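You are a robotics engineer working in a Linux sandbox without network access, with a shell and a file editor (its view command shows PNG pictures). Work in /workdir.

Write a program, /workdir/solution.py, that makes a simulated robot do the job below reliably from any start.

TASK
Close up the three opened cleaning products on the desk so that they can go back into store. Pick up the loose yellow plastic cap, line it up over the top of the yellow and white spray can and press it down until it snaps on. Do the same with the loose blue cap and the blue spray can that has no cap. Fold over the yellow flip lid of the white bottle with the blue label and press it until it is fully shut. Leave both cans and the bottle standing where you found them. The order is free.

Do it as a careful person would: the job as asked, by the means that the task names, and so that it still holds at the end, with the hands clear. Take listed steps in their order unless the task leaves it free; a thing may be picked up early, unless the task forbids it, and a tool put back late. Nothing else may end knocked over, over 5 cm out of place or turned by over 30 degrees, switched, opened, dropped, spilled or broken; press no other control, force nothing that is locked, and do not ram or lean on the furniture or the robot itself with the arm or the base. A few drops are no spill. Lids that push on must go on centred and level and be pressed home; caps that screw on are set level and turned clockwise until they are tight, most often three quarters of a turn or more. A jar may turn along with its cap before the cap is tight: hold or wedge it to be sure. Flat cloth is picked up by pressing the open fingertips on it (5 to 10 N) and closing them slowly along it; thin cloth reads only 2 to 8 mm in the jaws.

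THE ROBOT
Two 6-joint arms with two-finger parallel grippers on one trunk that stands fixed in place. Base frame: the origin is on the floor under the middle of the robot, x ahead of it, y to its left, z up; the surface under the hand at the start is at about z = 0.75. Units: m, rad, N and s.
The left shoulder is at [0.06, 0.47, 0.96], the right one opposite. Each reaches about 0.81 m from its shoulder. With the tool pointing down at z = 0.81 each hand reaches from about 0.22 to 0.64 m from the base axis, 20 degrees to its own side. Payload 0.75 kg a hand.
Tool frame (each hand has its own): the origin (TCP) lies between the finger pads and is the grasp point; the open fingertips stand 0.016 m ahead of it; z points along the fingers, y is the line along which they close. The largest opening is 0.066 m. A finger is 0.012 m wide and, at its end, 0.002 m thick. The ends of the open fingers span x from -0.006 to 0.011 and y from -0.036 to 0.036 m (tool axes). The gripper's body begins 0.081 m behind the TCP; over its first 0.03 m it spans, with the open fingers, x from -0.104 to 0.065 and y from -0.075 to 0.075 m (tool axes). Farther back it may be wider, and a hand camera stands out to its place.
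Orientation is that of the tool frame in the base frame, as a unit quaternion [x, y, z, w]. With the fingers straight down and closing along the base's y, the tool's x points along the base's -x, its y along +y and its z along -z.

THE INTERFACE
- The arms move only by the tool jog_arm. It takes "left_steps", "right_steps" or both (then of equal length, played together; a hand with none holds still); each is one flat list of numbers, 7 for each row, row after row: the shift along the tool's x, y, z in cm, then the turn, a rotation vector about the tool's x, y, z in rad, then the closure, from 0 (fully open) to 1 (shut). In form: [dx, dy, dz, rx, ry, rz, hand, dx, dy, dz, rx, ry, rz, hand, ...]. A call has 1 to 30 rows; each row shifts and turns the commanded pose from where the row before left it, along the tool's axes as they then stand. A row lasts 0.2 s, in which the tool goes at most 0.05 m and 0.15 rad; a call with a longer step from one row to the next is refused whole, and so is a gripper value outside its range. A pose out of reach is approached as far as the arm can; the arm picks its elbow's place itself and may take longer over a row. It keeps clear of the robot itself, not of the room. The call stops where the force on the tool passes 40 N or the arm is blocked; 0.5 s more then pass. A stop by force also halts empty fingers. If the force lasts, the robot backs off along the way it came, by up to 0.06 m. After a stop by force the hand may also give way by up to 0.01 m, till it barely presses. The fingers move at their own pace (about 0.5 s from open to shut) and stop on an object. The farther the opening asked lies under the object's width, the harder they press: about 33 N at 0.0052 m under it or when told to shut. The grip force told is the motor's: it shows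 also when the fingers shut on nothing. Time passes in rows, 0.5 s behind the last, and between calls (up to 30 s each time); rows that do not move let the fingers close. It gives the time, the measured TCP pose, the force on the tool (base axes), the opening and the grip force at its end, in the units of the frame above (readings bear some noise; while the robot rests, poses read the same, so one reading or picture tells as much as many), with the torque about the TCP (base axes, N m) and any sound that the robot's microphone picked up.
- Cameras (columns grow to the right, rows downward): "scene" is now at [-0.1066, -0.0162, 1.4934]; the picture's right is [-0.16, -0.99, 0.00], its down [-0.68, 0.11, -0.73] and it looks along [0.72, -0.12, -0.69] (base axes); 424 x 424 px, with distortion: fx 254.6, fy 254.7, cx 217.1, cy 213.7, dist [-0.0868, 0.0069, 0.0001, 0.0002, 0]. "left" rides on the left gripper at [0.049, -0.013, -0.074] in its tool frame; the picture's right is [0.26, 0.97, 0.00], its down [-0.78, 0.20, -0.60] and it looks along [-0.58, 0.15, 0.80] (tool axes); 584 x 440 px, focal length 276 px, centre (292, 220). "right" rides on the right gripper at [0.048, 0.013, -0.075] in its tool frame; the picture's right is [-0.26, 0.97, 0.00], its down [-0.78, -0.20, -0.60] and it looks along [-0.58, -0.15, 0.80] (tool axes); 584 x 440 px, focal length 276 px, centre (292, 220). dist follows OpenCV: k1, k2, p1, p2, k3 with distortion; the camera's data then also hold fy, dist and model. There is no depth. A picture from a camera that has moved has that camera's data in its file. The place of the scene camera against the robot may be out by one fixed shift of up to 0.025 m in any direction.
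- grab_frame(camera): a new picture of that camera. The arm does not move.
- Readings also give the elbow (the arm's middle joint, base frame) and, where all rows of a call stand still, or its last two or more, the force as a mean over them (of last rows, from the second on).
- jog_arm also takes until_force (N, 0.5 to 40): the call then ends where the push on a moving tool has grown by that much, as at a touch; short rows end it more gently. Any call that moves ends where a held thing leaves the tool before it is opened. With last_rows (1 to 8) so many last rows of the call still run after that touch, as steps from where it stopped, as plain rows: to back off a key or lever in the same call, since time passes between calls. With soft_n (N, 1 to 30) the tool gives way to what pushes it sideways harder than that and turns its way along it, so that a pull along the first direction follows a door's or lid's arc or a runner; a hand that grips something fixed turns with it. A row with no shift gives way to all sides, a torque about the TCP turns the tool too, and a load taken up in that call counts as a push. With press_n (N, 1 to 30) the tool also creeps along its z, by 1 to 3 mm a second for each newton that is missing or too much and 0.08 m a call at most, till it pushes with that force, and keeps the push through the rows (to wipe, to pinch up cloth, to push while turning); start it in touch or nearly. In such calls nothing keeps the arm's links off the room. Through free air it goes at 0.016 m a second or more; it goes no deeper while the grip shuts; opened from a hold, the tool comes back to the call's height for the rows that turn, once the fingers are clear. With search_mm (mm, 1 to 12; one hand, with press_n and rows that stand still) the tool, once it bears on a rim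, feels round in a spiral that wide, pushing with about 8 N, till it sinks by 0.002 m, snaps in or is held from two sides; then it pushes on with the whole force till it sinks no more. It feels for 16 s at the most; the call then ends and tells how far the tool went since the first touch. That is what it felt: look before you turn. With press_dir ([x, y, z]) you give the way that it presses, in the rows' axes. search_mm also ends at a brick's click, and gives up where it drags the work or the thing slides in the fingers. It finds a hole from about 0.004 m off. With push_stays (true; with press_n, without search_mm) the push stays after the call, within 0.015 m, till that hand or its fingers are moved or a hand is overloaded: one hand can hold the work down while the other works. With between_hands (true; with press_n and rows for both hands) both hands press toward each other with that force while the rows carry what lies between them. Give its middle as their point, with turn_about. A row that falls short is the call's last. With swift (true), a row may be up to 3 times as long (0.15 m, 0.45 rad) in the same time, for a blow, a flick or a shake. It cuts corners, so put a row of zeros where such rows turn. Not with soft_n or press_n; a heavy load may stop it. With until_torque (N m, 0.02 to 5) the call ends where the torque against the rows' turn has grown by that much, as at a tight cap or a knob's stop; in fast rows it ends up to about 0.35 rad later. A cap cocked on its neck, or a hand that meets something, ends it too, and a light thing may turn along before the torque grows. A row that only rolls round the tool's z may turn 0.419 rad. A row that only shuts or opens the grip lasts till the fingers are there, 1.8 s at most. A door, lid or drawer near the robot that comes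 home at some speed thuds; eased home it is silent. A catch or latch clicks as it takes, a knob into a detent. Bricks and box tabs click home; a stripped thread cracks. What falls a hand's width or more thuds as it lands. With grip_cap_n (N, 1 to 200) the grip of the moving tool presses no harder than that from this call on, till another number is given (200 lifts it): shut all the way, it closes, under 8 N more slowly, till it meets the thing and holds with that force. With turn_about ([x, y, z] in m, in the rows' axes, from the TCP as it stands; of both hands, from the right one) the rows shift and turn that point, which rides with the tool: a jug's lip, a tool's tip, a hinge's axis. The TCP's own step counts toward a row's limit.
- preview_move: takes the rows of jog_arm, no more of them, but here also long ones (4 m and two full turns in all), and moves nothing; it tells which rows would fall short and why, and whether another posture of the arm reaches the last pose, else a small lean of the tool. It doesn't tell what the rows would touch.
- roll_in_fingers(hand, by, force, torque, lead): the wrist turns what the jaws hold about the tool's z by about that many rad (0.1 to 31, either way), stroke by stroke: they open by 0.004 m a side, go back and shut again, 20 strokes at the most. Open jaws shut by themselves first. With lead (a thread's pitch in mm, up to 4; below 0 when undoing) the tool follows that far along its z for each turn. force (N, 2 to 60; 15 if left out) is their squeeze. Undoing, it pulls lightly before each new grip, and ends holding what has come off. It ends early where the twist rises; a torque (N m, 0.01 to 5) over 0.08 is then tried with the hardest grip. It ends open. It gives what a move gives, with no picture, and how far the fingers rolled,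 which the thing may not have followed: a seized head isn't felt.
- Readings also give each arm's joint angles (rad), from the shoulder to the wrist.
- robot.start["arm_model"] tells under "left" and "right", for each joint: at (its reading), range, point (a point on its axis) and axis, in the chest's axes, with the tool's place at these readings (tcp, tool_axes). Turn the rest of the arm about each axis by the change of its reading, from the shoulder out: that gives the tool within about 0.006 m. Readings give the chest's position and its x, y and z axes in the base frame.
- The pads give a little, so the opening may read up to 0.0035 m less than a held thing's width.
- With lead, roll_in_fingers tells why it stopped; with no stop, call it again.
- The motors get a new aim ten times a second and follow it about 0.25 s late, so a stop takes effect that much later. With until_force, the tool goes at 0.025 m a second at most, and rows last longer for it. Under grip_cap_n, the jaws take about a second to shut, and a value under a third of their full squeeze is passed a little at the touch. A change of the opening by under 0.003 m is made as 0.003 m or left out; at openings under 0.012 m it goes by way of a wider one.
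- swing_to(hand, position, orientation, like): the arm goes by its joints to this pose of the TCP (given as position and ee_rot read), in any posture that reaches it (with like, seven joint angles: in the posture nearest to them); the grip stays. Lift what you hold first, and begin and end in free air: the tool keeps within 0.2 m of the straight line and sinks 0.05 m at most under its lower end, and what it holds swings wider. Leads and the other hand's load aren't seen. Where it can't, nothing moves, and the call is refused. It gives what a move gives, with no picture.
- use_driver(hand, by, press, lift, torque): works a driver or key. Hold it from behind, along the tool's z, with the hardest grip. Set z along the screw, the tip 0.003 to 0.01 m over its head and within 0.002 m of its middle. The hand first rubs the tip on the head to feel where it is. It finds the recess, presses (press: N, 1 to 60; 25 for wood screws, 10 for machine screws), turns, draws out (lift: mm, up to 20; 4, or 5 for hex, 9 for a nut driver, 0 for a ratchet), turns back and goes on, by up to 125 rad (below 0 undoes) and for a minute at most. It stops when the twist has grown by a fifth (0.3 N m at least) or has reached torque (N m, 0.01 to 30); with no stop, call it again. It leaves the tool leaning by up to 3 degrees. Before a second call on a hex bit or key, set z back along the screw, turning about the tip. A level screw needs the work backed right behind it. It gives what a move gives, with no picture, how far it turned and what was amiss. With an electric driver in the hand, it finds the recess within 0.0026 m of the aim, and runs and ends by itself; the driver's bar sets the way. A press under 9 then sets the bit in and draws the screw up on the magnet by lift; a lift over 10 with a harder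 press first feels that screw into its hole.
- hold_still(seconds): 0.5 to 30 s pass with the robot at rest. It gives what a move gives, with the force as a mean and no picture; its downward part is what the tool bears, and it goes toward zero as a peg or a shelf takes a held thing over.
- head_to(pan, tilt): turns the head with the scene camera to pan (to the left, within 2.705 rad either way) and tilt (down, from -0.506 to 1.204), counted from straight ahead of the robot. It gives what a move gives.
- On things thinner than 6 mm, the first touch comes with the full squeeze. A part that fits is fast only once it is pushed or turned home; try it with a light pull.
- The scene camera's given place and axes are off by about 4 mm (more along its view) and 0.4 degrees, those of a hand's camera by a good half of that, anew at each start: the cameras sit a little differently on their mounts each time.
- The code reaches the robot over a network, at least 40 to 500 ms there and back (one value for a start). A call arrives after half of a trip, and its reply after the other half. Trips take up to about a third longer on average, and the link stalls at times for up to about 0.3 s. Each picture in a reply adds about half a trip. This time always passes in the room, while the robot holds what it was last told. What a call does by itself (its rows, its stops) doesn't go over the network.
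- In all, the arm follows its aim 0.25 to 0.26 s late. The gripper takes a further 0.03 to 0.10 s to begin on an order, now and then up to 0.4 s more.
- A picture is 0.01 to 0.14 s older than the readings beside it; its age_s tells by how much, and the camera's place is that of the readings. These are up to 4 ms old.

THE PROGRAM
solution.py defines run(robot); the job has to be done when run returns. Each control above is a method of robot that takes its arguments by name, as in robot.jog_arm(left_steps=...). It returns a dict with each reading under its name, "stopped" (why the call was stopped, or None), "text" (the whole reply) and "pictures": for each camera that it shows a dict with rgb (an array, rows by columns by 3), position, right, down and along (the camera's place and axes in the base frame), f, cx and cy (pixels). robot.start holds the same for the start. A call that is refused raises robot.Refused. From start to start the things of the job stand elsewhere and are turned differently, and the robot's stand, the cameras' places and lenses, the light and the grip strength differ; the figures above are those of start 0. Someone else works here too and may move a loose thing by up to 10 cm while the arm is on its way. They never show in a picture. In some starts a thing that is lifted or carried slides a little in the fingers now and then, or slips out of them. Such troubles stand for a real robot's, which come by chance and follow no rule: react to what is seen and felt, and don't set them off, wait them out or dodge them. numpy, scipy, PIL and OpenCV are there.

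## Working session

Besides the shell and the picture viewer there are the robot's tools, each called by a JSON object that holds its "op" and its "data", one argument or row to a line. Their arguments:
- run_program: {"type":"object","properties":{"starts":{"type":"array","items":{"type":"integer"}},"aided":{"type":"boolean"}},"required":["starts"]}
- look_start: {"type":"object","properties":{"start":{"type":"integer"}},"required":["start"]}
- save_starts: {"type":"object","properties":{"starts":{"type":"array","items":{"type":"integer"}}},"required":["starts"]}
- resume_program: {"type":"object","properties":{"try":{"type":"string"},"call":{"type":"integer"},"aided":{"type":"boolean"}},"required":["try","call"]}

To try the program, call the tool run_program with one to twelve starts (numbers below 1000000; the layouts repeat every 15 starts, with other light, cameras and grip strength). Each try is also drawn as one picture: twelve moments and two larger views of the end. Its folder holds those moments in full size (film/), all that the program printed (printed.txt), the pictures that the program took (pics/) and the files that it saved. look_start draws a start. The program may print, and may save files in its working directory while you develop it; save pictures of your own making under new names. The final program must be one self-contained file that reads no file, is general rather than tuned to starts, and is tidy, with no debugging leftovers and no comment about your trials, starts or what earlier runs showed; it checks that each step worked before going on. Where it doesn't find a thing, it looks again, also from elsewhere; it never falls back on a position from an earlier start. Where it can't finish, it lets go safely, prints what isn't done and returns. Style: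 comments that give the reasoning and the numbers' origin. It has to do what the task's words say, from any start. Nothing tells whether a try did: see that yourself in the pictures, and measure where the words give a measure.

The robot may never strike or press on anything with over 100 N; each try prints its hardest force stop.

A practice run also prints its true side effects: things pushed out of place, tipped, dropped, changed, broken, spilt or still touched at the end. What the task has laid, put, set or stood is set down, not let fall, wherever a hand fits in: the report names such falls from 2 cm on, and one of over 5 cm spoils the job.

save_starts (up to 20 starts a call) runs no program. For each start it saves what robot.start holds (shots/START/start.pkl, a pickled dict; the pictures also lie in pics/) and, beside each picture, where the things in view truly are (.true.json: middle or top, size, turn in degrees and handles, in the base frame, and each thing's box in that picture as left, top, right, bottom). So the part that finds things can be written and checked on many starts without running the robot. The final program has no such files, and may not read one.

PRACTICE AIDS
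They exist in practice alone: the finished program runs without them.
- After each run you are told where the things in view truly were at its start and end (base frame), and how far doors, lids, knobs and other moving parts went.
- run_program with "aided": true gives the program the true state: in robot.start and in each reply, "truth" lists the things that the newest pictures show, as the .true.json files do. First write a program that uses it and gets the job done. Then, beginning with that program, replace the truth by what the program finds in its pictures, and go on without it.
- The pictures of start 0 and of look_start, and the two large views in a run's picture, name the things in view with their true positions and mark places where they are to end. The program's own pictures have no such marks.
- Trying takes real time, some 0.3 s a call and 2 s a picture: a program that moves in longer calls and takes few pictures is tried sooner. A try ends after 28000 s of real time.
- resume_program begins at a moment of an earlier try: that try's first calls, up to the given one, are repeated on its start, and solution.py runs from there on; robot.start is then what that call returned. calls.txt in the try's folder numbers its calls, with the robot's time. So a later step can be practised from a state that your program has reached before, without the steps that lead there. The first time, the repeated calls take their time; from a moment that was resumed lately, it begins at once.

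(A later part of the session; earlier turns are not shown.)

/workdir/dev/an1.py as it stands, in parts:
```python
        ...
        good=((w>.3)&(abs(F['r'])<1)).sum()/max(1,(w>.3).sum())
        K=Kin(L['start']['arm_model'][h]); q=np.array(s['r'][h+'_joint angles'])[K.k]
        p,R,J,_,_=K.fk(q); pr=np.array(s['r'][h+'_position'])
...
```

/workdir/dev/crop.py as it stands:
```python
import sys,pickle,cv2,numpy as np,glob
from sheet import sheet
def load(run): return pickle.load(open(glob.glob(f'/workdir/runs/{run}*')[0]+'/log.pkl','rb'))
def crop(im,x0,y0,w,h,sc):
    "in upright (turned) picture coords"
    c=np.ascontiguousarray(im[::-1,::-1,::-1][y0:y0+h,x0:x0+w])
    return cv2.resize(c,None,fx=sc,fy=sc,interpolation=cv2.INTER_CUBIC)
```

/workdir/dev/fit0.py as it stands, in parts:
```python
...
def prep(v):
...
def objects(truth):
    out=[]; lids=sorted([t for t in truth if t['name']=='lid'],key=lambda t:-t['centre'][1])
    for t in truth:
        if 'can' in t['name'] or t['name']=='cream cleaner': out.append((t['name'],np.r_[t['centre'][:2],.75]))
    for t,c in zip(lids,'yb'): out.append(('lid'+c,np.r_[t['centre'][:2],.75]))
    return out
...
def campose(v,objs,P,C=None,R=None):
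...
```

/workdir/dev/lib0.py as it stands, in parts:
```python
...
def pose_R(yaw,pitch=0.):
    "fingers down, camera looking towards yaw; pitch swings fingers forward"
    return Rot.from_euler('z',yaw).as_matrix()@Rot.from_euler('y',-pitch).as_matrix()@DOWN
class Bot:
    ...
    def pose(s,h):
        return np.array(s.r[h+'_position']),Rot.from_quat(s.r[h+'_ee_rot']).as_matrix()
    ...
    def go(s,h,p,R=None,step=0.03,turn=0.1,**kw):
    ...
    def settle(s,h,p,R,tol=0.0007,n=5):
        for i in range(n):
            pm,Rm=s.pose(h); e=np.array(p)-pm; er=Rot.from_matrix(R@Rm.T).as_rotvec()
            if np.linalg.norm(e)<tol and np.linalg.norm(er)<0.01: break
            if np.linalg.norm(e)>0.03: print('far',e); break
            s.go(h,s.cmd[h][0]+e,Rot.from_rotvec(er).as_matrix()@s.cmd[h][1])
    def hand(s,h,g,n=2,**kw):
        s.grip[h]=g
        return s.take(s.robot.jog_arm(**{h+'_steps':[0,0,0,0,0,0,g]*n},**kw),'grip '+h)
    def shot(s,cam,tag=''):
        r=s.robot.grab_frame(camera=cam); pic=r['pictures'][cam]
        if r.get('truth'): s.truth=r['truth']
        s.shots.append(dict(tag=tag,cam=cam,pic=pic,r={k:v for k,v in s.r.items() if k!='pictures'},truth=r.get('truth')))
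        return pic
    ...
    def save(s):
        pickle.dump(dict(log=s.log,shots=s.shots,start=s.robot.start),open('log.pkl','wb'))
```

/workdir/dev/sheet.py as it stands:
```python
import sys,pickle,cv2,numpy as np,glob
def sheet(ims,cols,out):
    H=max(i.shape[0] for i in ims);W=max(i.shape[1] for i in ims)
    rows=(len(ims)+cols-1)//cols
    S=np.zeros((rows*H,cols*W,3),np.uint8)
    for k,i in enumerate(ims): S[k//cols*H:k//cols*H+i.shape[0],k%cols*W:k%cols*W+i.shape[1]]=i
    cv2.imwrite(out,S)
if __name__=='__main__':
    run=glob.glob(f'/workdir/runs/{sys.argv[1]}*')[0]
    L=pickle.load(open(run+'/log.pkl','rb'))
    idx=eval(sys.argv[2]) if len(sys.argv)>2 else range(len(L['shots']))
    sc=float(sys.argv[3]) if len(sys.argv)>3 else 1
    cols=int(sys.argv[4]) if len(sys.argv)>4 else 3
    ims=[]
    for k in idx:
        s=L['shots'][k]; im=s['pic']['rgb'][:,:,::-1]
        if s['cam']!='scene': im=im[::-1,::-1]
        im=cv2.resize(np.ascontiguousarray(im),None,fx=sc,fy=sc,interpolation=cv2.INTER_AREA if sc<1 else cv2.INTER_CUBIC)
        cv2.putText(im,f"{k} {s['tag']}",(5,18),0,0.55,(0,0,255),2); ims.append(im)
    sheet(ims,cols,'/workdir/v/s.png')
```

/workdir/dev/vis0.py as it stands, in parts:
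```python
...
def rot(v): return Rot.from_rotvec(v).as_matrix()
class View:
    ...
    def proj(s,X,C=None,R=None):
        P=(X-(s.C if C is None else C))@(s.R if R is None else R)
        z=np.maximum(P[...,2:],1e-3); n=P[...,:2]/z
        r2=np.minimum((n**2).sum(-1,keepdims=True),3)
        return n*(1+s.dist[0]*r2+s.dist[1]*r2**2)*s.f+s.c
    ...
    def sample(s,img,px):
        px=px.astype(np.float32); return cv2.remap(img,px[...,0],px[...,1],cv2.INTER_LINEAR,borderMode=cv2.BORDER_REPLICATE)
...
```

View /workdir/v/s.png

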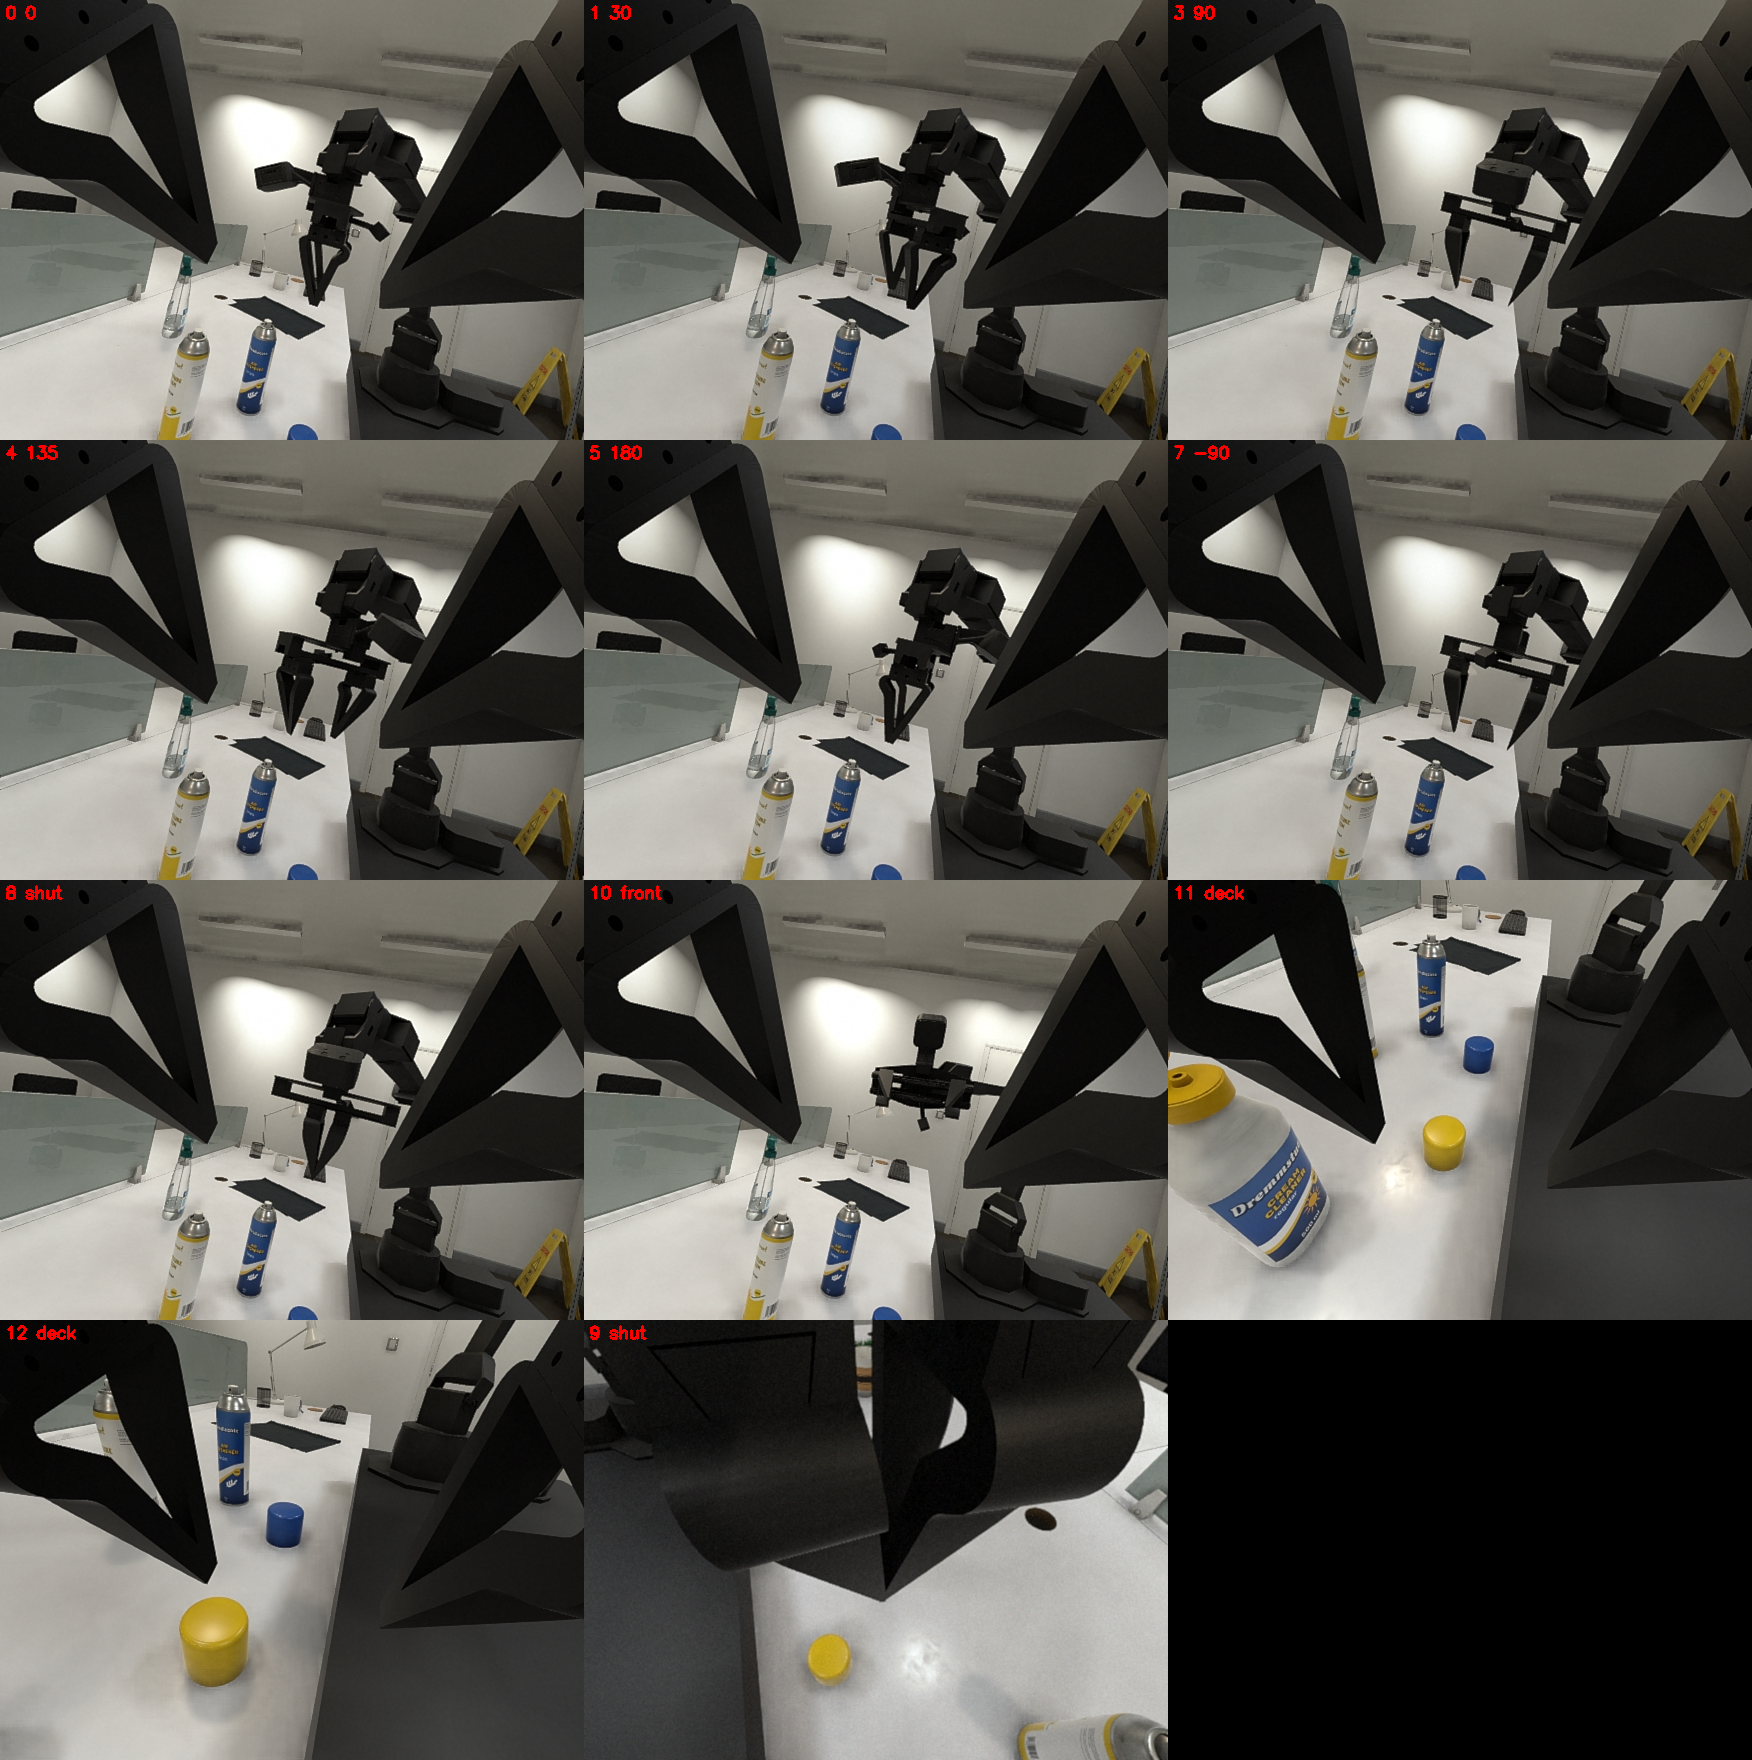

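```bash
cd /workdir/dev; cat > an2.py <<'E'
from fit0 import *; from kin import *
L=load('005'); DQ=dict(right=np.radians([1.5,-.5,1.1,-2.6,-1.6,5.1]),left=np.radians([-.6,-1,0,1.6,-.3,-.3]))
def true(s,h):
    K=Kin(L['start']['arm_model'][h]); q=np.array(s['r'][h+'_joint angles'])[K.k]
    return K.fk(q)[:2],K.fk(q+DQ[h])[:2]
ims=[]
for k,ax,off in ((0,(0,2),0),(7,(1,2),0),(10,(1,0),-0.09)):
    s=L['shots'][k]; v=View(s['pic']); (p0,R0),(p1,R1)=true(s,'left'); d=R1@R0.T; C=p1+d@(v.C-p0); Rc=d@v.R
    _,(p,R)=true(s,'right')
    a=np.arange(-.14,.14,.0005); b=np.arange(-.25,.05,.0005) if ax[1]==2 else np.arange(-.15,.15,.0005)
    A,B=np.meshgrid(a,b); X=np.zeros(A.shape+(3,)); X[...,ax[0]]=A; X[...,ax[1]]=B; X[...,3-sum(ax)]=off
    im=v.sample(v.rgb,v.proj(X@R.T+p,C,Rc))[:,:,::-1]; im=(255*(im/255.)**.55).astype(np.uint8).copy()
    for i,x in enumerate(a):
        if i%40==0: cv2.line(im,(i,0),(i,600),(255,150,0),1); cv2.putText(im,'%d'%round(x*100),(i+2,12),0,.4,(0,0,255))
    for i,x in enumerate(b):
        if i%40==20: cv2.line(im,(0,i),(600,i),(255,150,0),1); cv2.putText(im,'%d'%round(x*100),(2,i-2),0,.4,(0,0,255))
    ims.append(im)
sheet(ims,3,'/workdir/v/s.png')
E
python3 an2.py; tail -1 ../runs/005_start0/printed.txt
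```

```text
0.22 left hand would fall short: row 20, 21, 22, 23, 24 (row 20: the arm would meet the robot's body; short by 0.012 m and 0.0 rad; no clear posture reaches the last pose from here; it does with the tool t
```

View /workdir/v/s.png

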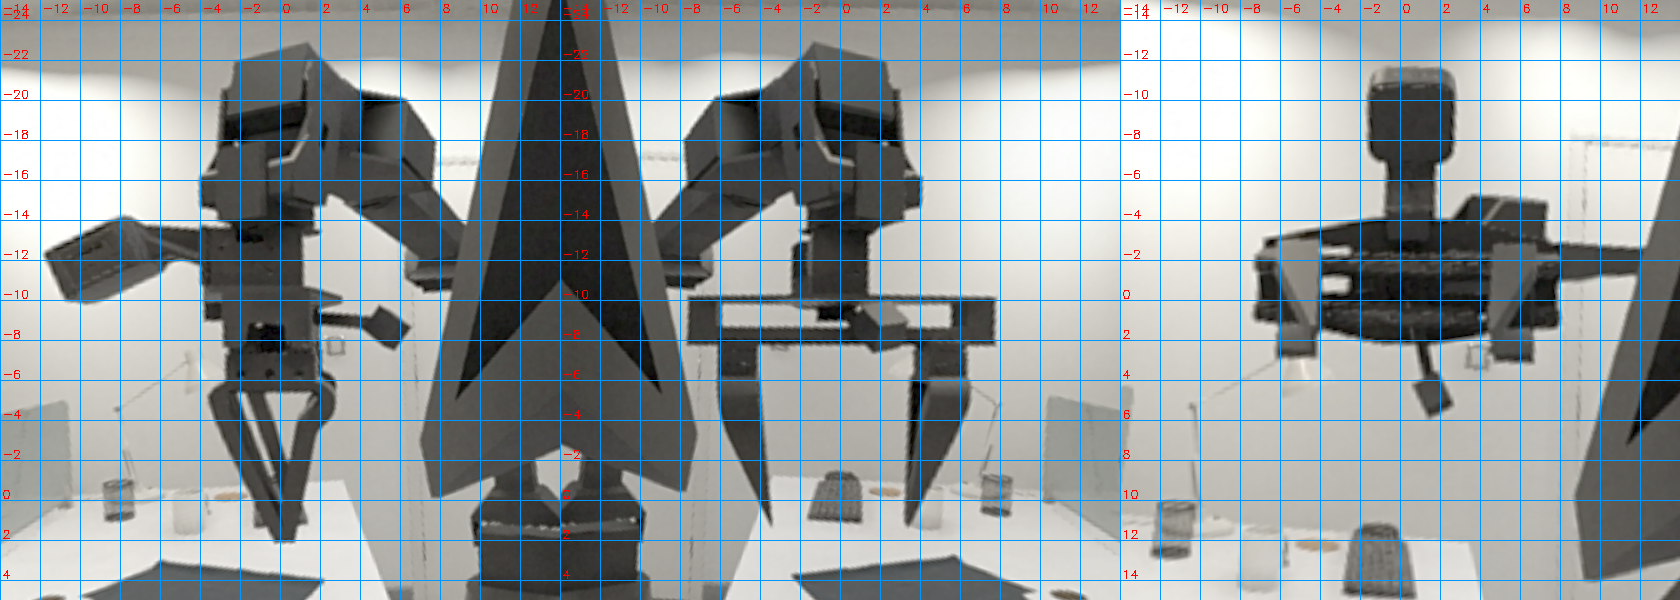

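```bash
cd /workdir/dev; cat > an3.py <<'E'
from fit0 import *; from kin import *
from scipy.optimize import least_squares
np.set_printoptions(linewidth=200,suppress=True,precision=2)
P=pickle.load(open('P.pkl','rb')); D=pickle.load(open('err.pkl','rb'))
def pred(K,d,x):
    q=d['q']; p0,R0,J,pts,axs=K.fk(q)
    g=np.array([0,0,-1.]); hand=p0-0.12*R0[:,2]
    ms=[((pts[1]+pts[2])/2,.8,1),((pts[2]+pts[4])/2,.75,2),(hand,.75,5)]
    tau=np.array([sum(m*9.8*np.cross(c-pts[j],g)@axs[j] for c,m,l in ms if l>=j) for j in range(6)])
    p1,R1=K.fk(q+x[:6]+tau*np.r_[0,x[12],x[13],x[14],x[14],0])[:2]; dR=R1@R0.T
    return p1+dR@(d['C']-p0)+R1@x[6:9], R1@rot(x[9:12])@R0.T@d['Rc']
for run in D:
    L=load(run); objs=objects(L['start']['truth'])
    for h in ('right','left'):
        K=Kin(L['start']['arm_model'][h]); ds=[(d,s) for d,s in zip(D[run],L['shots']) if d['h']==h]
        for sag in (1e-2,1e-7):
          sig=np.r_[[.05]*6,[.002]*3,[.004]*3,[sag]*3]; x=np.zeros(15)
          for it in range(2):
            def res(x,raw=False):
                out=[]
                for d,s in ds:
                    C,R=pred(K,d,x); e=np.r_[d['Ct']-C,Rot.from_matrix(d['Rt']@R.T).as_rotvec()]
                    out.append(e if raw else np.linalg.solve(np.linalg.cholesky(d['cov']+np.diag([.0005]*3+[.002]*3)**2),e))
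                return np.array(out) if raw else np.r_[np.concatenate(out),x/sig]
            x=least_squares(res,x,loss='soft_l1',x_scale=sig).x
            if it==0 and sag>1e-3:
                for d,s in ds:
                    v=prep(View(s['pic'])); F=campose(v,objs,P,*pred(K,d,x)); F=campose(v,objs,P,F['C'],F['R']); d['Ct'],d['Rt'],d['cov']=F['C'],F['R'],F['cov']
          e=res(x,True)
          print(run,h,'dq',np.degrees(x[:6]),'mount',x[6:9]*1e3,np.degrees(x[9:12]),'sag',x[12:]*1e3,'| rms mm',e[:,:3].std(0)*1e3,'deg',np.degrees(e[:,3:].std(0)))
E
python3 an3.py
```

```text
004_start0 right dq [ 1.43 -0.72 -2.37 -2.58 -0.37  4.97] mount [0.03 1.18 5.22] [ 0.14 -0.54  0.01] sag [ 1.68 13.11 22.64] | rms mm [1.33 0.68 1.59] deg [0.13 0.24 0.15]
004_start0 right dq [ 1.39 -0.34  0.16 -2.64 -0.54  4.91] mount [0.42 1.39 5.07] [ 0.14 -0.36  0.01] sag [0. 0. 0.] | rms mm [1.18 0.67 2.05] deg [0.21 0.25 0.13]
004_start0 left dq [-0.33 -0.57  0.5   1.49 -1.26 -0.27] mount [ 1.17 -0.4  -6.73] [-0.   -0.05  0.  ] sag [ 0.52 -0.19  0.35] | rms mm [0.37 0.36 0.54] deg [0.08 0.04 0.01]
004_start0 left dq [-0.32 -0.41  0.45  1.48 -1.25 -0.25] mount [ 1.18 -0.36 -6.78] [ 0.01 -0.05  0.  ] sag [ 0. -0. -0.] | rms mm [0.39 0.3  0.72] deg [0.06 0.04 0.01]
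004_start2 right dq [ 1.57 -1.66  4.65 -2.02 -3.49 -0.04] mount [5.48 3.6  1.06] [-0.17  0.08 -0.01] sag [  2.23 -19.23  37.67] | rms mm [1.32 2.67 1.53] deg [0.35 0.12 0.11]
004_start2 right dq [ 1.44 -0.94  0.73 -2.   -3.47 -0.21] mount [6.08 4.49 0.68] [-0.19  0.42 -0.01] sag [ 0. -0.  0.] | rms mm [1.49 2.29 2.34] deg [0.29 0.12 0.1 ]
004_start2 left dq [ 0.58 -0.8   0.2   0.09 -1.75  3.41] mount [ 2.35 -3.74  0.41] [-0.26  0.    0.  ] sag [ 1.49 -0.65  8.9 ] | rms mm [0.93 0.79 0.64] deg [0.11 0.06 0.05]
004_start2 left dq [ 0.49 -0.38 -0.03  0.14 -1.7   3.31] mount [ 2.62 -4.12  0.54] [-0.27  0.11  0.  ] sag [ 0. -0.  0.] | rms mm [1.04 0.65 1.26] deg [0.09 0.09 0.05]
004_start11 right dq [ 1.32  0.07 -1.02 -3.74 -0.3   2.54] mount [-1.75  4.39  0.61] [ 0.13  0.66 -0.01] sag [ -0.66   5.96 -24.55] | rms mm [2.55 0.67 1.41] deg [0.18 0.6  0.14]
004_start11 right dq [ 1.32 -0.18  0.22 -3.71 -0.33  2.55] mount [-2.34  4.25  0.74] [ 0.13  0.46 -0.01] sag [-0.  0. -0.] | rms mm [2.27 0.83 1.6 ] deg [0.17 0.66 0.13]
004_start11 left dq [ 0.01 -0.25  0.15  0.3  -0.22 -4.98] mount [ 3.5  -1.45 -5.86] [-0.34  0.09  0.02] sag [ 0.47 -0.04  0.47] | rms mm [0.28 0.36 0.32] deg [0.04 0.02 0.04]
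004_start11 left dq [ 0.02 -0.08  0.1   0.3  -0.19 -4.97] mount [ 3.59 -1.47 -5.86] [-0.34  0.09  0.02] sag [ 0. -0. -0.] | rms mm [0.31 0.3  0.45] deg [0.03 0.04 0.04]
```

```bash
cd /workdir/dev; cat > an4.py <<'E'
from fit0 import *
P=pickle.load(open('P.pkl','rb')); D=pickle.load(open('err.pkl','rb'))
ims=[]
for run,k,j in (('004_start0',15,0),('004_start0',15,1),('004_start0',16,0),('004_start0',16,1),('004_start0',33,0),('004_start0',33,1)):
    L=load(run); objs=objects(L['start']['truth']); v=prep(View(L['shots'][k]['pic'])); F=campose(v,objs,P)
    sc=4; im=cv2.resize(v.rgb[:,:,::-1],None,fx=sc,fy=sc,interpolation=cv2.INTER_CUBIC)
    m=F['O']==j; p=v.proj(F['X'],F['C'],F['R'])[m]
    for a,q,w in zip((p+.5)*sc-.5,(F['q'][m]+.5)*sc-.5,F['w'][m]):
        cv2.circle(im,tuple(int(round(x)) for x in a),1,(0,0,255),-1)
        if w>.2: cv2.circle(im,tuple(int(round(x)) for x in q),1,(0,255,0),-1)
    c=((p.min(0)+p.max(0))/2*sc).astype(int); c=np.clip(c,[280,330],[584*4-280,440*4-330])
    ims.append(im[c[1]-330:c[1]+330,c[0]-280:c[0]+280][::-1,::-1])
sheet(ims,3,'/workdir/v/s.png')
E
python3 an4.py
```

```text
(no output)
```

View /workdir/v/s.png

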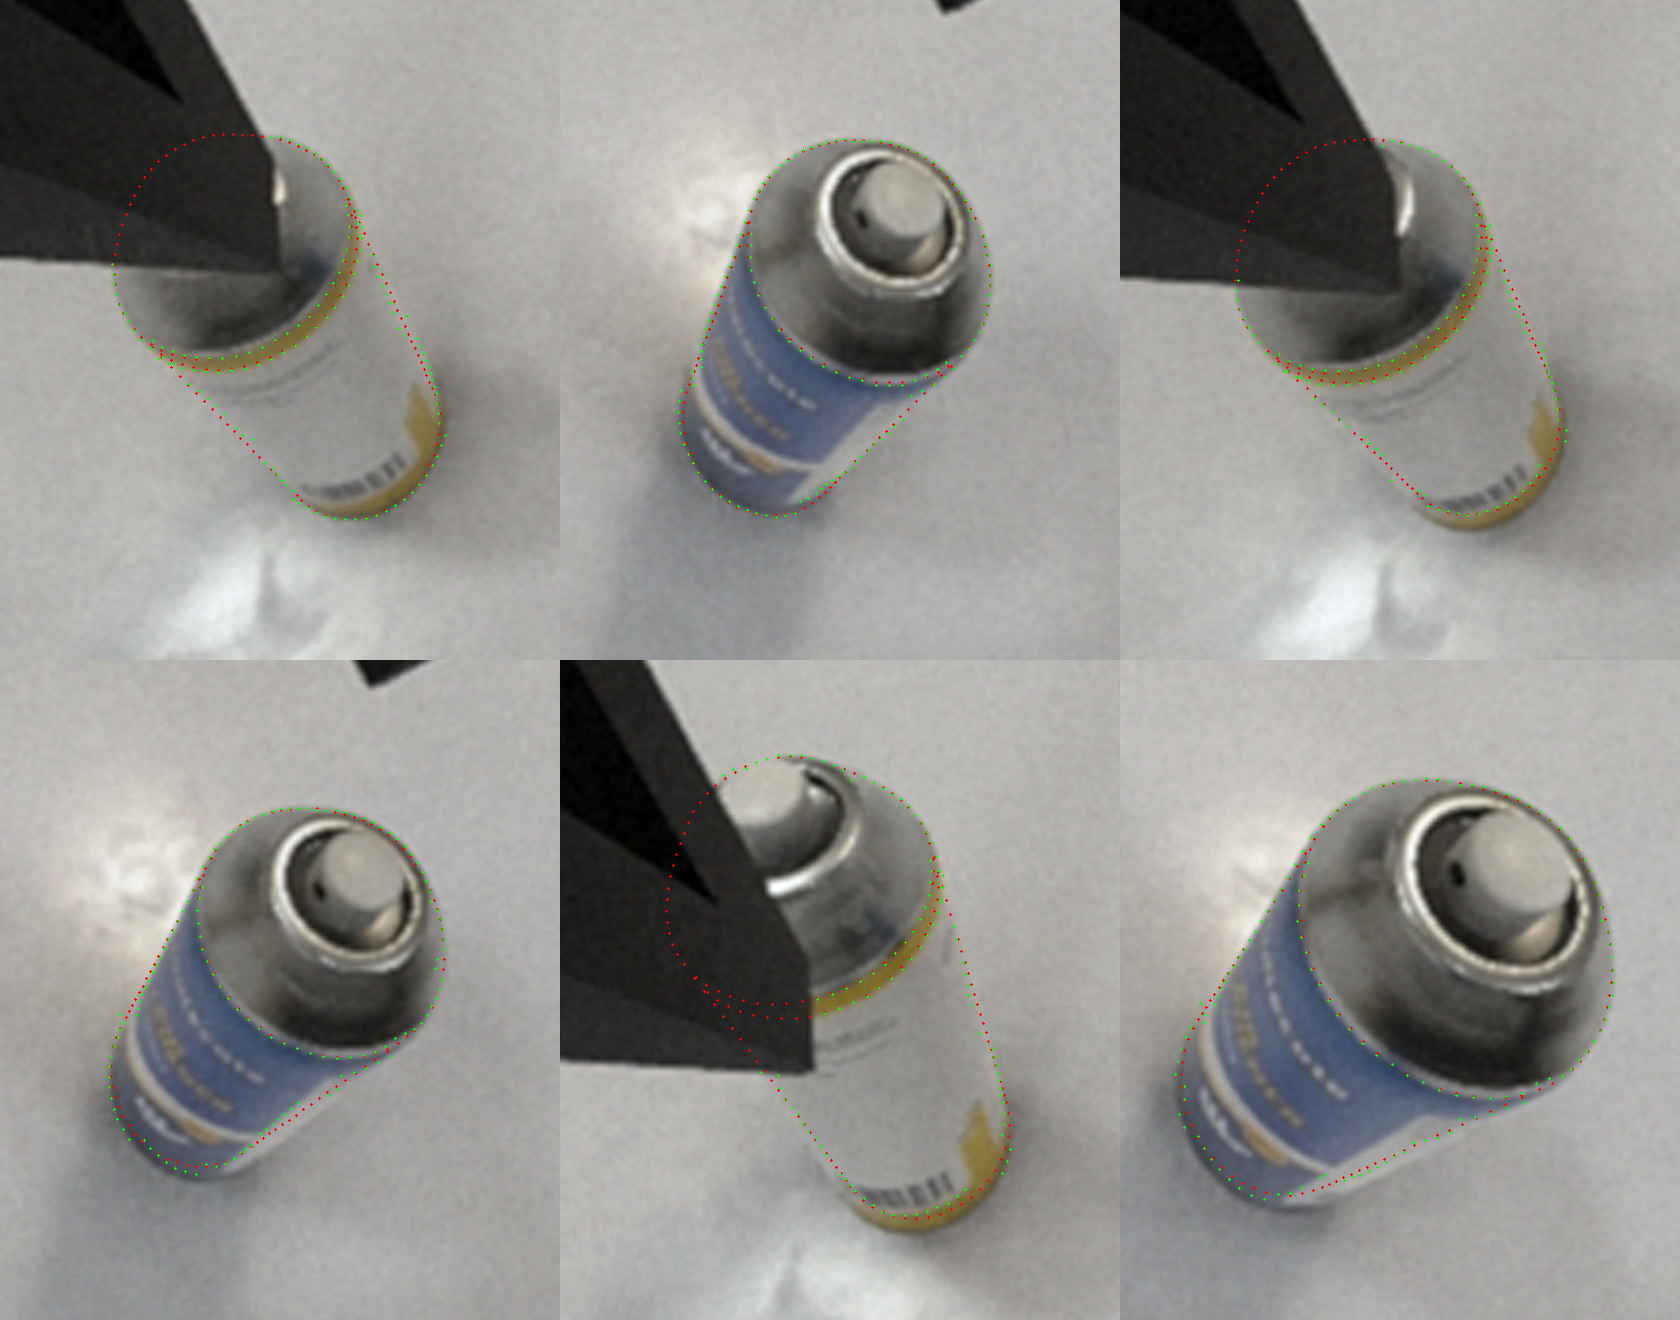

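```bash
cd /workdir/dev; cat > an5.py <<'E'
from fit0 import *
np.set_printoptions(linewidth=200,suppress=True,precision=4)
acc={'left':[], 'right':[]}; mount={'left':[], 'right':[]}
for s in range(20):
    d=pickle.load(open(f'../shots/{s}/start.pkl','rb'))
    for h in acc:
        v=View(d['pictures'][h]); p=np.array(d[h+'_position']); R=Rot.from_quat(d[h+'_ee_rot']).as_matrix()
        mount[h].append(np.r_[R.T@(v.C-p),(R.T@v.R).ravel()])
        acc[h].append((v.L<0.35).astype(float))
ims=[]
for h in acc:
    m=np.mean(mount[h],0); print(h,m[:3],'\n',m[3:].reshape(3,3),np.std(mount[h],0)[:3])
    im=cv2.cvtColor((255*(1-np.mean(acc[h],0))).astype(np.uint8),cv2.COLOR_GRAY2BGR); sc=3
    im=cv2.resize(im,None,fx=sc,fy=sc,interpolation=cv2.INTER_CUBIC)
    for sy in (-1,1):
        X=np.array([[-.004,.033*sy,.016],[.008,.033*sy,.016],[.008,.035*sy,.016],[-.004,.035*sy,.016],[0,0,0]])
        for p in v.proj(X,m[:3],m[3:].reshape(3,3)): cv2.circle(im,tuple(int(x) for x in (p+.5)*sc),2,(0,0,255),-1)
    ims.append(im[100*sc:290*sc,100*sc:480*sc])
sheet(ims,1,'/workdir/v/s.png')
E
python3 an5.py
```

```text
left [ 0.0477 -0.0125 -0.0746] 
 [[ 0.256  -0.7756 -0.577 ]
 [ 0.9667  0.2052  0.1531]
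 [-0.0003 -0.5969  0.8023]] [0.0006 0.0005 0.0002]
right [ 0.0475  0.013  -0.075 ] 
 [[-0.2563 -0.7757 -0.5767]
 [ 0.9666 -0.2056 -0.1531]
 [ 0.0002 -0.5967  0.8025]] [0.0011 0.0009 0.0002]
```

View /workdir/v/s.png

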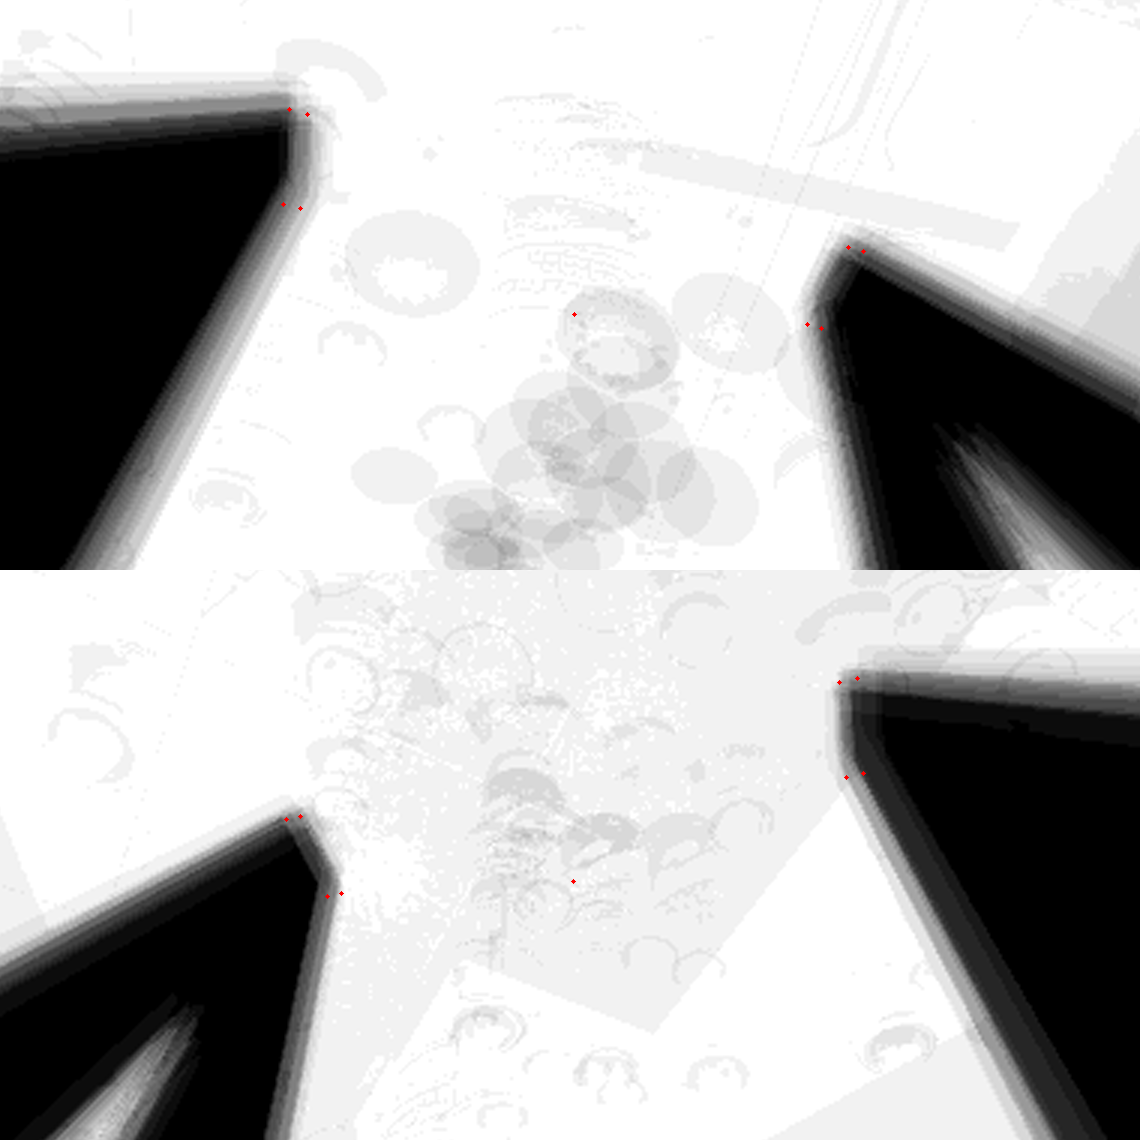

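```bash
cd /workdir/dev; cat > kin2.py <<'E'
import numpy as np
from scipy.spatial.transform import Rotation as Rot
def rz(a): c,s=np.cos(a),np.sin(a); return np.array([[c,-s,0],[s,c,0],[0,0,1.]])
def ry(a): c,s=np.cos(a),np.sin(a); return np.array([[c,0,s],[0,1.,0],[-s,0,c]])
JOINTS=[0,1,3,4,5,6]
class Chain:
    def __init__(s,m,chest):
        pt=np.array(m['point'])+chest; s.sign=np.sign(m['axis'][0][2]); s.S=pt[1]
        up=pt[3]-pt[1]; s.L1=np.linalg.norm(up); s.L2=np.linalg.norm(pt[5]-pt[3]); s.L3=np.linalg.norm(np.array(m['tcp'])+chest-pt[5])
        az=s.sign*m['at'][0]
        s.crank=np.arctan2(up[0]*np.cos(az)+up[1]*np.sin(az),up[2])-m['at'][1]; s.range=np.array(m['range'])[JOINTS]
    def fk(s,q):
        A=rz(s.sign*q[0]); e=s.S+A@ry(q[1]+s.crank)[:,2]*s.L1; B=A@ry(q[1]+q[2]); w=e+B[:,2]*s.L2
        R=B@rz(s.sign*q[3])@ry(q[4])@rz(s.sign*q[5]); return w+R[:,2]*s.L3,R
    def ik(s,p,R,near=None):
        w=p-R[:,2]*s.L3-s.S; r=np.hypot(w[0],w[1]); d=np.hypot(r,w[2]); az=np.arctan2(w[1],w[0])
        c=(d*d-s.L1**2-s.L2**2)/(2*s.L1*s.L2)
        if abs(c)>1: return None
        bend=np.arccos(c); a=np.arctan2(r,w[2])-np.arctan2(s.L2*np.sin(bend),s.L1+s.L2*c)
        M=(rz(az)@ry(a+bend)).T@R
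        q=np.array([s.sign*az,a-s.crank,bend+s.crank,s.sign*np.arctan2(M[1,2],M[0,2]),np.arccos(np.clip(M[2,2],-1,1)),s.sign*np.arctan2(M[2,1],-M[2,0])])
        return q
E
cat > an6.py <<'E'
from crop import *; from kin2 import *
np.set_printoptions(linewidth=200,suppress=True,precision=1)
for run in ['004_start0','004_start2','004_start11']:
  L=load(run)
  for h in ('right','left'):
    K=Chain(L['start']['arm_model'][h],np.array([0,0,.96])); prev=None; rows=[]; hold=[]
    if run=='004_start0':print(K.L1,K.L2,K.L3,K.crank)
    for tag,r,c in L['log']:
        q=np.array(r[h+'_joint angles'])[JOINTS]; qc=K.ik(*c[h])
        if tag=='go '+h and prev is not None and qc is not None: rows.append(np.r_[q-prev,q-qc])
        if tag=='' and last=='go '+h: hold.append(q-prev)
        prev=q; last=tag
    rows=np.array(rows)*1000
    print(run,h,'drift in hold',np.abs(hold).mean(0)*1000)
    for j in range(6):
        up=rows[rows[:,j]>15,6+j]; dn=rows[rows[:,j]<-15,6+j]
        if len(up) and len(dn): print('   j',j,'up %.1f +- %.1f  dn %.1f +- %.1f   half %.1f'%(np.median(up),up.std(),np.median(dn),dn.std(),(np.median(dn)-np.median(up))/2))
E
python3 an6.py
```

```text
0.3058243450086993 0.29999768332438836 0.199809234020853 0.19605046658961456
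004_start0 right drift in hold [3.6 2.4 3.3 1.7 1.8 3.3]
   j 0 up -9.2 +- 5.6  dn -2.8 +- 4.4   half 3.2
   j 1 up -8.0 +- 7.0  dn 20.6 +- 15.6   half 14.3
   j 2 up -5.9 +- 8.6  dn 11.9 +- 5.4   half 8.9
   j 3 up 3.9 +- 3.4  dn 5.0 +- 3.4   half 0.6
   j 4 up -4.4 +- 1.8  dn 1.4 +- 5.5   half 2.9
   j 5 up -13.0 +- 5.8  dn -1.1 +- 5.6   half 5.9
0.3059140238694525 0.29999223323279556 0.1997218315557916 0.19588387100142568
004_start0 left drift in hold [2.5 2.9 5.2 2.7 3.8 2.1]
   j 0 up -5.7 +- 6.2  dn -6.4 +- 4.5   half -0.4
   j 1 up -15.7 +- 3.6  dn 6.5 +- 3.4   half 11.1
   j 2 up 0.8 +- 6.0  dn 12.8 +- 6.7   half 6.0
   j 3 up 3.0 +- 4.5  dn 4.3 +- 6.1   half 0.6
   j 4 up -0.2 +- 4.5  dn 1.6 +- 7.1   half 0.9
   j 5 up -6.6 +- 5.7  dn 1.0 +- 4.0   half 3.8
004_start2 right drift in hold [2.6 1.9 3.1 2.1 1.8 3.1]
   j 0 up -9.6 +- 5.2  dn -3.4 +- 4.7   half 3.1
   j 1 up -14.8 +- 3.9  dn 20.9 +- 15.7   half 17.9
   j 2 up -4.0 +- 9.6  dn 12.0 +- 6.2   half 8.0
   j 3 up 9.6 +- 3.9  dn 7.0 +- 8.8   half -1.3
   j 4 up -5.6 +- 4.7  dn 2.7 +- 8.6   half 4.1
   j 5 up -11.2 +- 7.3  dn -2.2 +- 5.8   half 4.5
004_start2 left drift in hold [3.4 3.3 4.5 3.4 2.5 3.1]
   j 0 up -7.4 +- 6.6  dn -1.8 +- 4.5   half 2.8
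   j 1 up -18.9 +- 4.0  dn 19.9 +- 9.2   half 19.4
   j 2 up -2.4 +- 8.4  dn 15.3 +- 8.9   half 8.9
   j 3 up 4.6 +- 3.0  dn 6.7 +- 3.2   half 1.1
   j 4 up -9.3 +- 8.3  dn 1.2 +- 8.1   half 5.3
   j 5 up -14.0 +- 3.5  dn -3.7 +- 6.0   half 5.2
004_start11 right drift in hold [3.  2.4 3.9 2.3 2.9 3.3]
   j 0 up -3.6 +- 8.1  dn 2.1 +- 4.8   half 2.8
   j 1 up -14.6 +- 4.3  dn 21.6 +- 14.9   half 18.1
   j 2 up -6.1 +- 7.7  dn 15.7 +- 7.1   half 10.9
   j 3 up 3.0 +- 7.8  dn 0.0 +- 10.4   half -1.5
   j 4 up -6.9 +- 4.2  dn 1.2 +- 4.3   half 4.1
   j 5 up -6.4 +- 6.8  dn 1.1 +- 4.8   half 3.8
004_start11 left drift in hold [2.1 3.1 4.9 2.4 2.1 2. ]
   j 0 up -4.7 +- 3.0  dn -0.8 +- 2.4   half 2.0
   j 1 up -14.2 +- 4.2  dn 20.6 +- 9.5   half 17.4
   j 2 up -10.9 +- 9.2  dn 13.9 +- 11.7   half 12.4
   j 3 up 5.6 +- 2.6  dn 7.5 +- 4.1   half 0.9
   j 4 up -7.0 +- 3.9  dn -0.1 +- 4.8   half 3.5
   j 5 up -2.5 +- 4.8  dn -0.6 +- 3.9   half 1.0
```

```bash
cd /workdir; cat > dev/lib1.py <<'E'
from lib0 import *
from kin2 import *
CAL0=dict(right=(np.radians([1.4,-0.4,0.3,-2.6,-0.6,4.95]),np.array([0.4,1.4,5.0])*1e-3),left=(np.radians([-.32,-.41,.45,1.48,-1.25,-.25]),np.array([1.2,-.4,-6.7])*1e-3))
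class Bot1(Bot):
    def __init__(s,robot,cal=CAL0,model=None):
        super().__init__(robot); s.cal=cal
        model=model or robot.start['arm_model']
        s.K={h:Chain(model[h],np.array([0,0,.96])) for h in cal}
    def toread(s,h,p,R):
        dq,t=s.cal[h]; q=s.K[h].ik(np.array(p)-R@t,R); return s.K[h].fk(q-dq)
    def true(s,h):
        dq,t=s.cal[h]; p,R=s.K[h].fk(s.K[h].ik(*s.pose(h))+dq); return p+R@t,R
    def to(s,h,p,R,fine=False,**kw):
        pr,Rr=s.toread(h,p,R); r=s.go(h,pr,Rr,**kw)
        if fine: s.settle(h,pr,Rr)
        return r
    def by(s,h,d,**kw): return s.go(h,s.cmd[h][0]+d,**kw)
    def tell(s,h,tag,ref=0):
        p,R=s.true(h); extra={k:v for k,v in s.r.items() if k not in s.robot.start and 'allow' not in k and 'mean' not in k}
        print(tag,'t',s.r['time'],'true',np.round((p-ref)*1000,1),'lag',np.round(1000*(s.pose(h)[0]-s.cmd[h][0]),1),'F',s.r[h+'_force'],'w',s.r[h+'_grip_width'],s.r[h+'_grip_force'],extra)
    def things(s,*names):
        for t in s.truth:
            if any(n in t['name'] for n in names): print('     ',t['name'],t['centre'],'tilt',t.get('tilt'),t.get('now'),t.get('foot_top_z'))
E
cat > solution.py <<'E'
import sys; sys.path.insert(0,'/workdir/dev')
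from lib1 import *
def run(robot):
    b=Bot1(robot); h='right'
    try:
        b.to('left',[0.3,0.05,1.1],pose_R(-1.2))
        cap=np.array([0.27,-0.28,0.75]); can=np.array([0.395,-0.373,0.75])
        R=pose_R(np.radians(-60),np.radians(10))
        b.to(h,cap+[0,0,0.25],R); b.shot(h,'high')
        b.to(h,cap+[0,0,0.09],R,fine=True); b.tell(h,'hover',cap); b.shot(h,'hover')
        for z in (0.07,0.055,0.04):
            b.to(h,cap+[0,0,z],R,fine=True); b.tell(h,'down',cap)
        b.shot(h,'around')
        b.hand(h,1.,3); b.tell(h,'shut',cap); b.shot(h,'held'); b.things('lid')
        b.to(h,cap+[0,0,0.27],R); b.tell(h,'lift',cap); b.shot(h,'lifted'); b.things('lid')
        R=pose_R(np.radians(15),np.radians(10))
        b.to(h,can+[-0.06,-0.015,0.26],R,fine=True); b.shot(h,'behind')
        b.to('left',[0.3,-0.1,1.05],pose_R(-1.57,np.radians(25)))
        b.to('left',[0.33,-0.17,0.96],pose_R(-1.3,np.radians(45)))
        b.to(h,can+[0,0,0.25],R,fine=True); b.tell(h,'over',can); b.shot(h,'over'); b.shot('left','over'); b.things('lid')
        for z in (0.235,0.22,0.21):
            b.to(h,can+[0,0,z],R,fine=True); b.tell(h,'down',can); b.shot(h,str(z)); b.things('lid','air')
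        for i in range(12):
            b.by(h,[0,0,-0.002]); b.tell(h,'press',can)
            if i%3==2: b.shot(h,f'p{i}'); b.shot('left',f'p{i}'); b.things('lid','air')
            if b.r['stopped']: break
        b.hand(h,0.,3); b.tell(h,'open',can)
        b.to(h,can+[0,0,0.28],R); b.shot(h,'end'); b.shot('left','end'); b.things('lid','air')
    finally:
        b.save()
E
```

```text
(no output)
```

{"op": "run_program", "data": {
  "starts": [0],
  "aided": true
}}

```text
start 0: the program crashed; ended at 34 s after 37 calls; force stops 0; side effects: polish aerosol/cap is still touched; picture: runs/006_start0/film.png
truly, at the start (base frame, m): furniture polish can middle [0.49, -0.238, 0.847], turned 135.0 degrees; air freshener can middle [0.395, -0.373, 0.847], turned 170.0 degrees; cream cleaner flip lid middle [0.421, 0.08, 0.974], turned to 110.0 degrees (shut 0.0, open 150.0); cream cleaner middle [0.39, 0.08, 0.853], turned -90.0 degrees; lid middle [0.27, -0.06, 0.776], turned -90.0 degrees; lid middle [0.27, -0.28, 0.776], turned -90.0 degrees
truly, at the end (base frame, m): furniture polish can middle [0.49, -0.238, 0.847], turned 135.0 degrees; air freshener can middle [0.395, -0.373, 0.847], turned 170.0 degrees; cream cleaner flip lid middle [0.421, 0.08, 0.974], turned to 110.0 degrees (shut 0.0, open 150.0); lid middle [0.335, -0.388, 0.998], turned -15.0 degrees; cream cleaner middle [0.39, 0.08, 0.853], turned -90.0 degrees; lid middle [0.27, -0.06, 0.776], turned -90.0 degrees; spray head middle [0.715, -0.574, 0.884], turned -71.0 degrees
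truly, parts that move: cream cleaner flip lid turns from 0 (shut) to 150 (open) degrees: 110 at the start, 110 to 110 on the way, 110 at the end
hover t 11.4 true [-0.2 -0.1 88.6] lag [-0.7 -3.3 -3.5] F [0.7, -1.1, -4.2] w 0.066 0.1 {}
down t 16.3 true [-2.  -1.6 68.1] lag [-2.3 -3.8 -4. ] F [-0.9, -2.3, -6.3] w 0.066 0.1 {}
down t 20.9 true [-2.9 -2.7 53.7] lag [-0.3 -1.7 -0.3] F [-5.5, -6.5, -2.6] w 0.066 0.3 {}
down t 23.3 true [ 0.6  0.1 40. ] lag [3.5 2.5 4.6] F [-0.9, -1.3, 3.8] w 0.066 0.0 {}
shut t 24.8 true [-0.3 -1.1 39.1] lag [2.6 1.4 3.7] F [-0.3, -1.4, 4.4] w 0.0552 33.0 {}
      cream cleaner flip lid [0.421, 0.08, 0.974] tilt None 110.0 None
      lid [0.269, -0.281, 0.776] tilt 0 None [0.75, 0.802]
      lid [0.27, -0.06, 0.776] tilt 0 None [0.75, 0.802]
lift t 27.1 true [  2.6  -1.6 261.6] lag [ 2.6 -1.6 -8.4] F [0.0, 0.6, -9.8] w 0.0552 33.1 {}
      cream cleaner flip lid [0.421, 0.08, 0.974] tilt None 110.0 None
      lid [0.272, -0.28, 1.0] tilt 1 None [0.973, 1.026]
      lid [0.27, -0.06, 0.776] tilt 0 None [0.75, 0.802]
Traceback (most recent call last):
  File "solution.py", line 18, in run
    b.to('left',[0.3,-0.1,1.05],pose_R(-1.57,np.radians(25)))
    ~~~~^^^^^^^^^^^^^^^^^^^^^^^^^^^^^^^^^^^^^^^^^^^^^^^^^^^^^
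  File "/workdir/dev/lib1.py", line 14, in to
    pr,Rr=s.toread(h,p,R); r=s.go(h,pr,Rr,**kw)
          ~~~~~~~~^^^^^^^
  File "/workdir/dev/lib1.py", line 10, in toread
    dq,t=s.cal[h]; q=s.K[h].ik(np.array(p)-R@t,R); return s.K[h].fk(q-dq)
                                                                    ~^~~
TypeError: unsupported operand type(s) for -: 'NoneType' and 'float'
```

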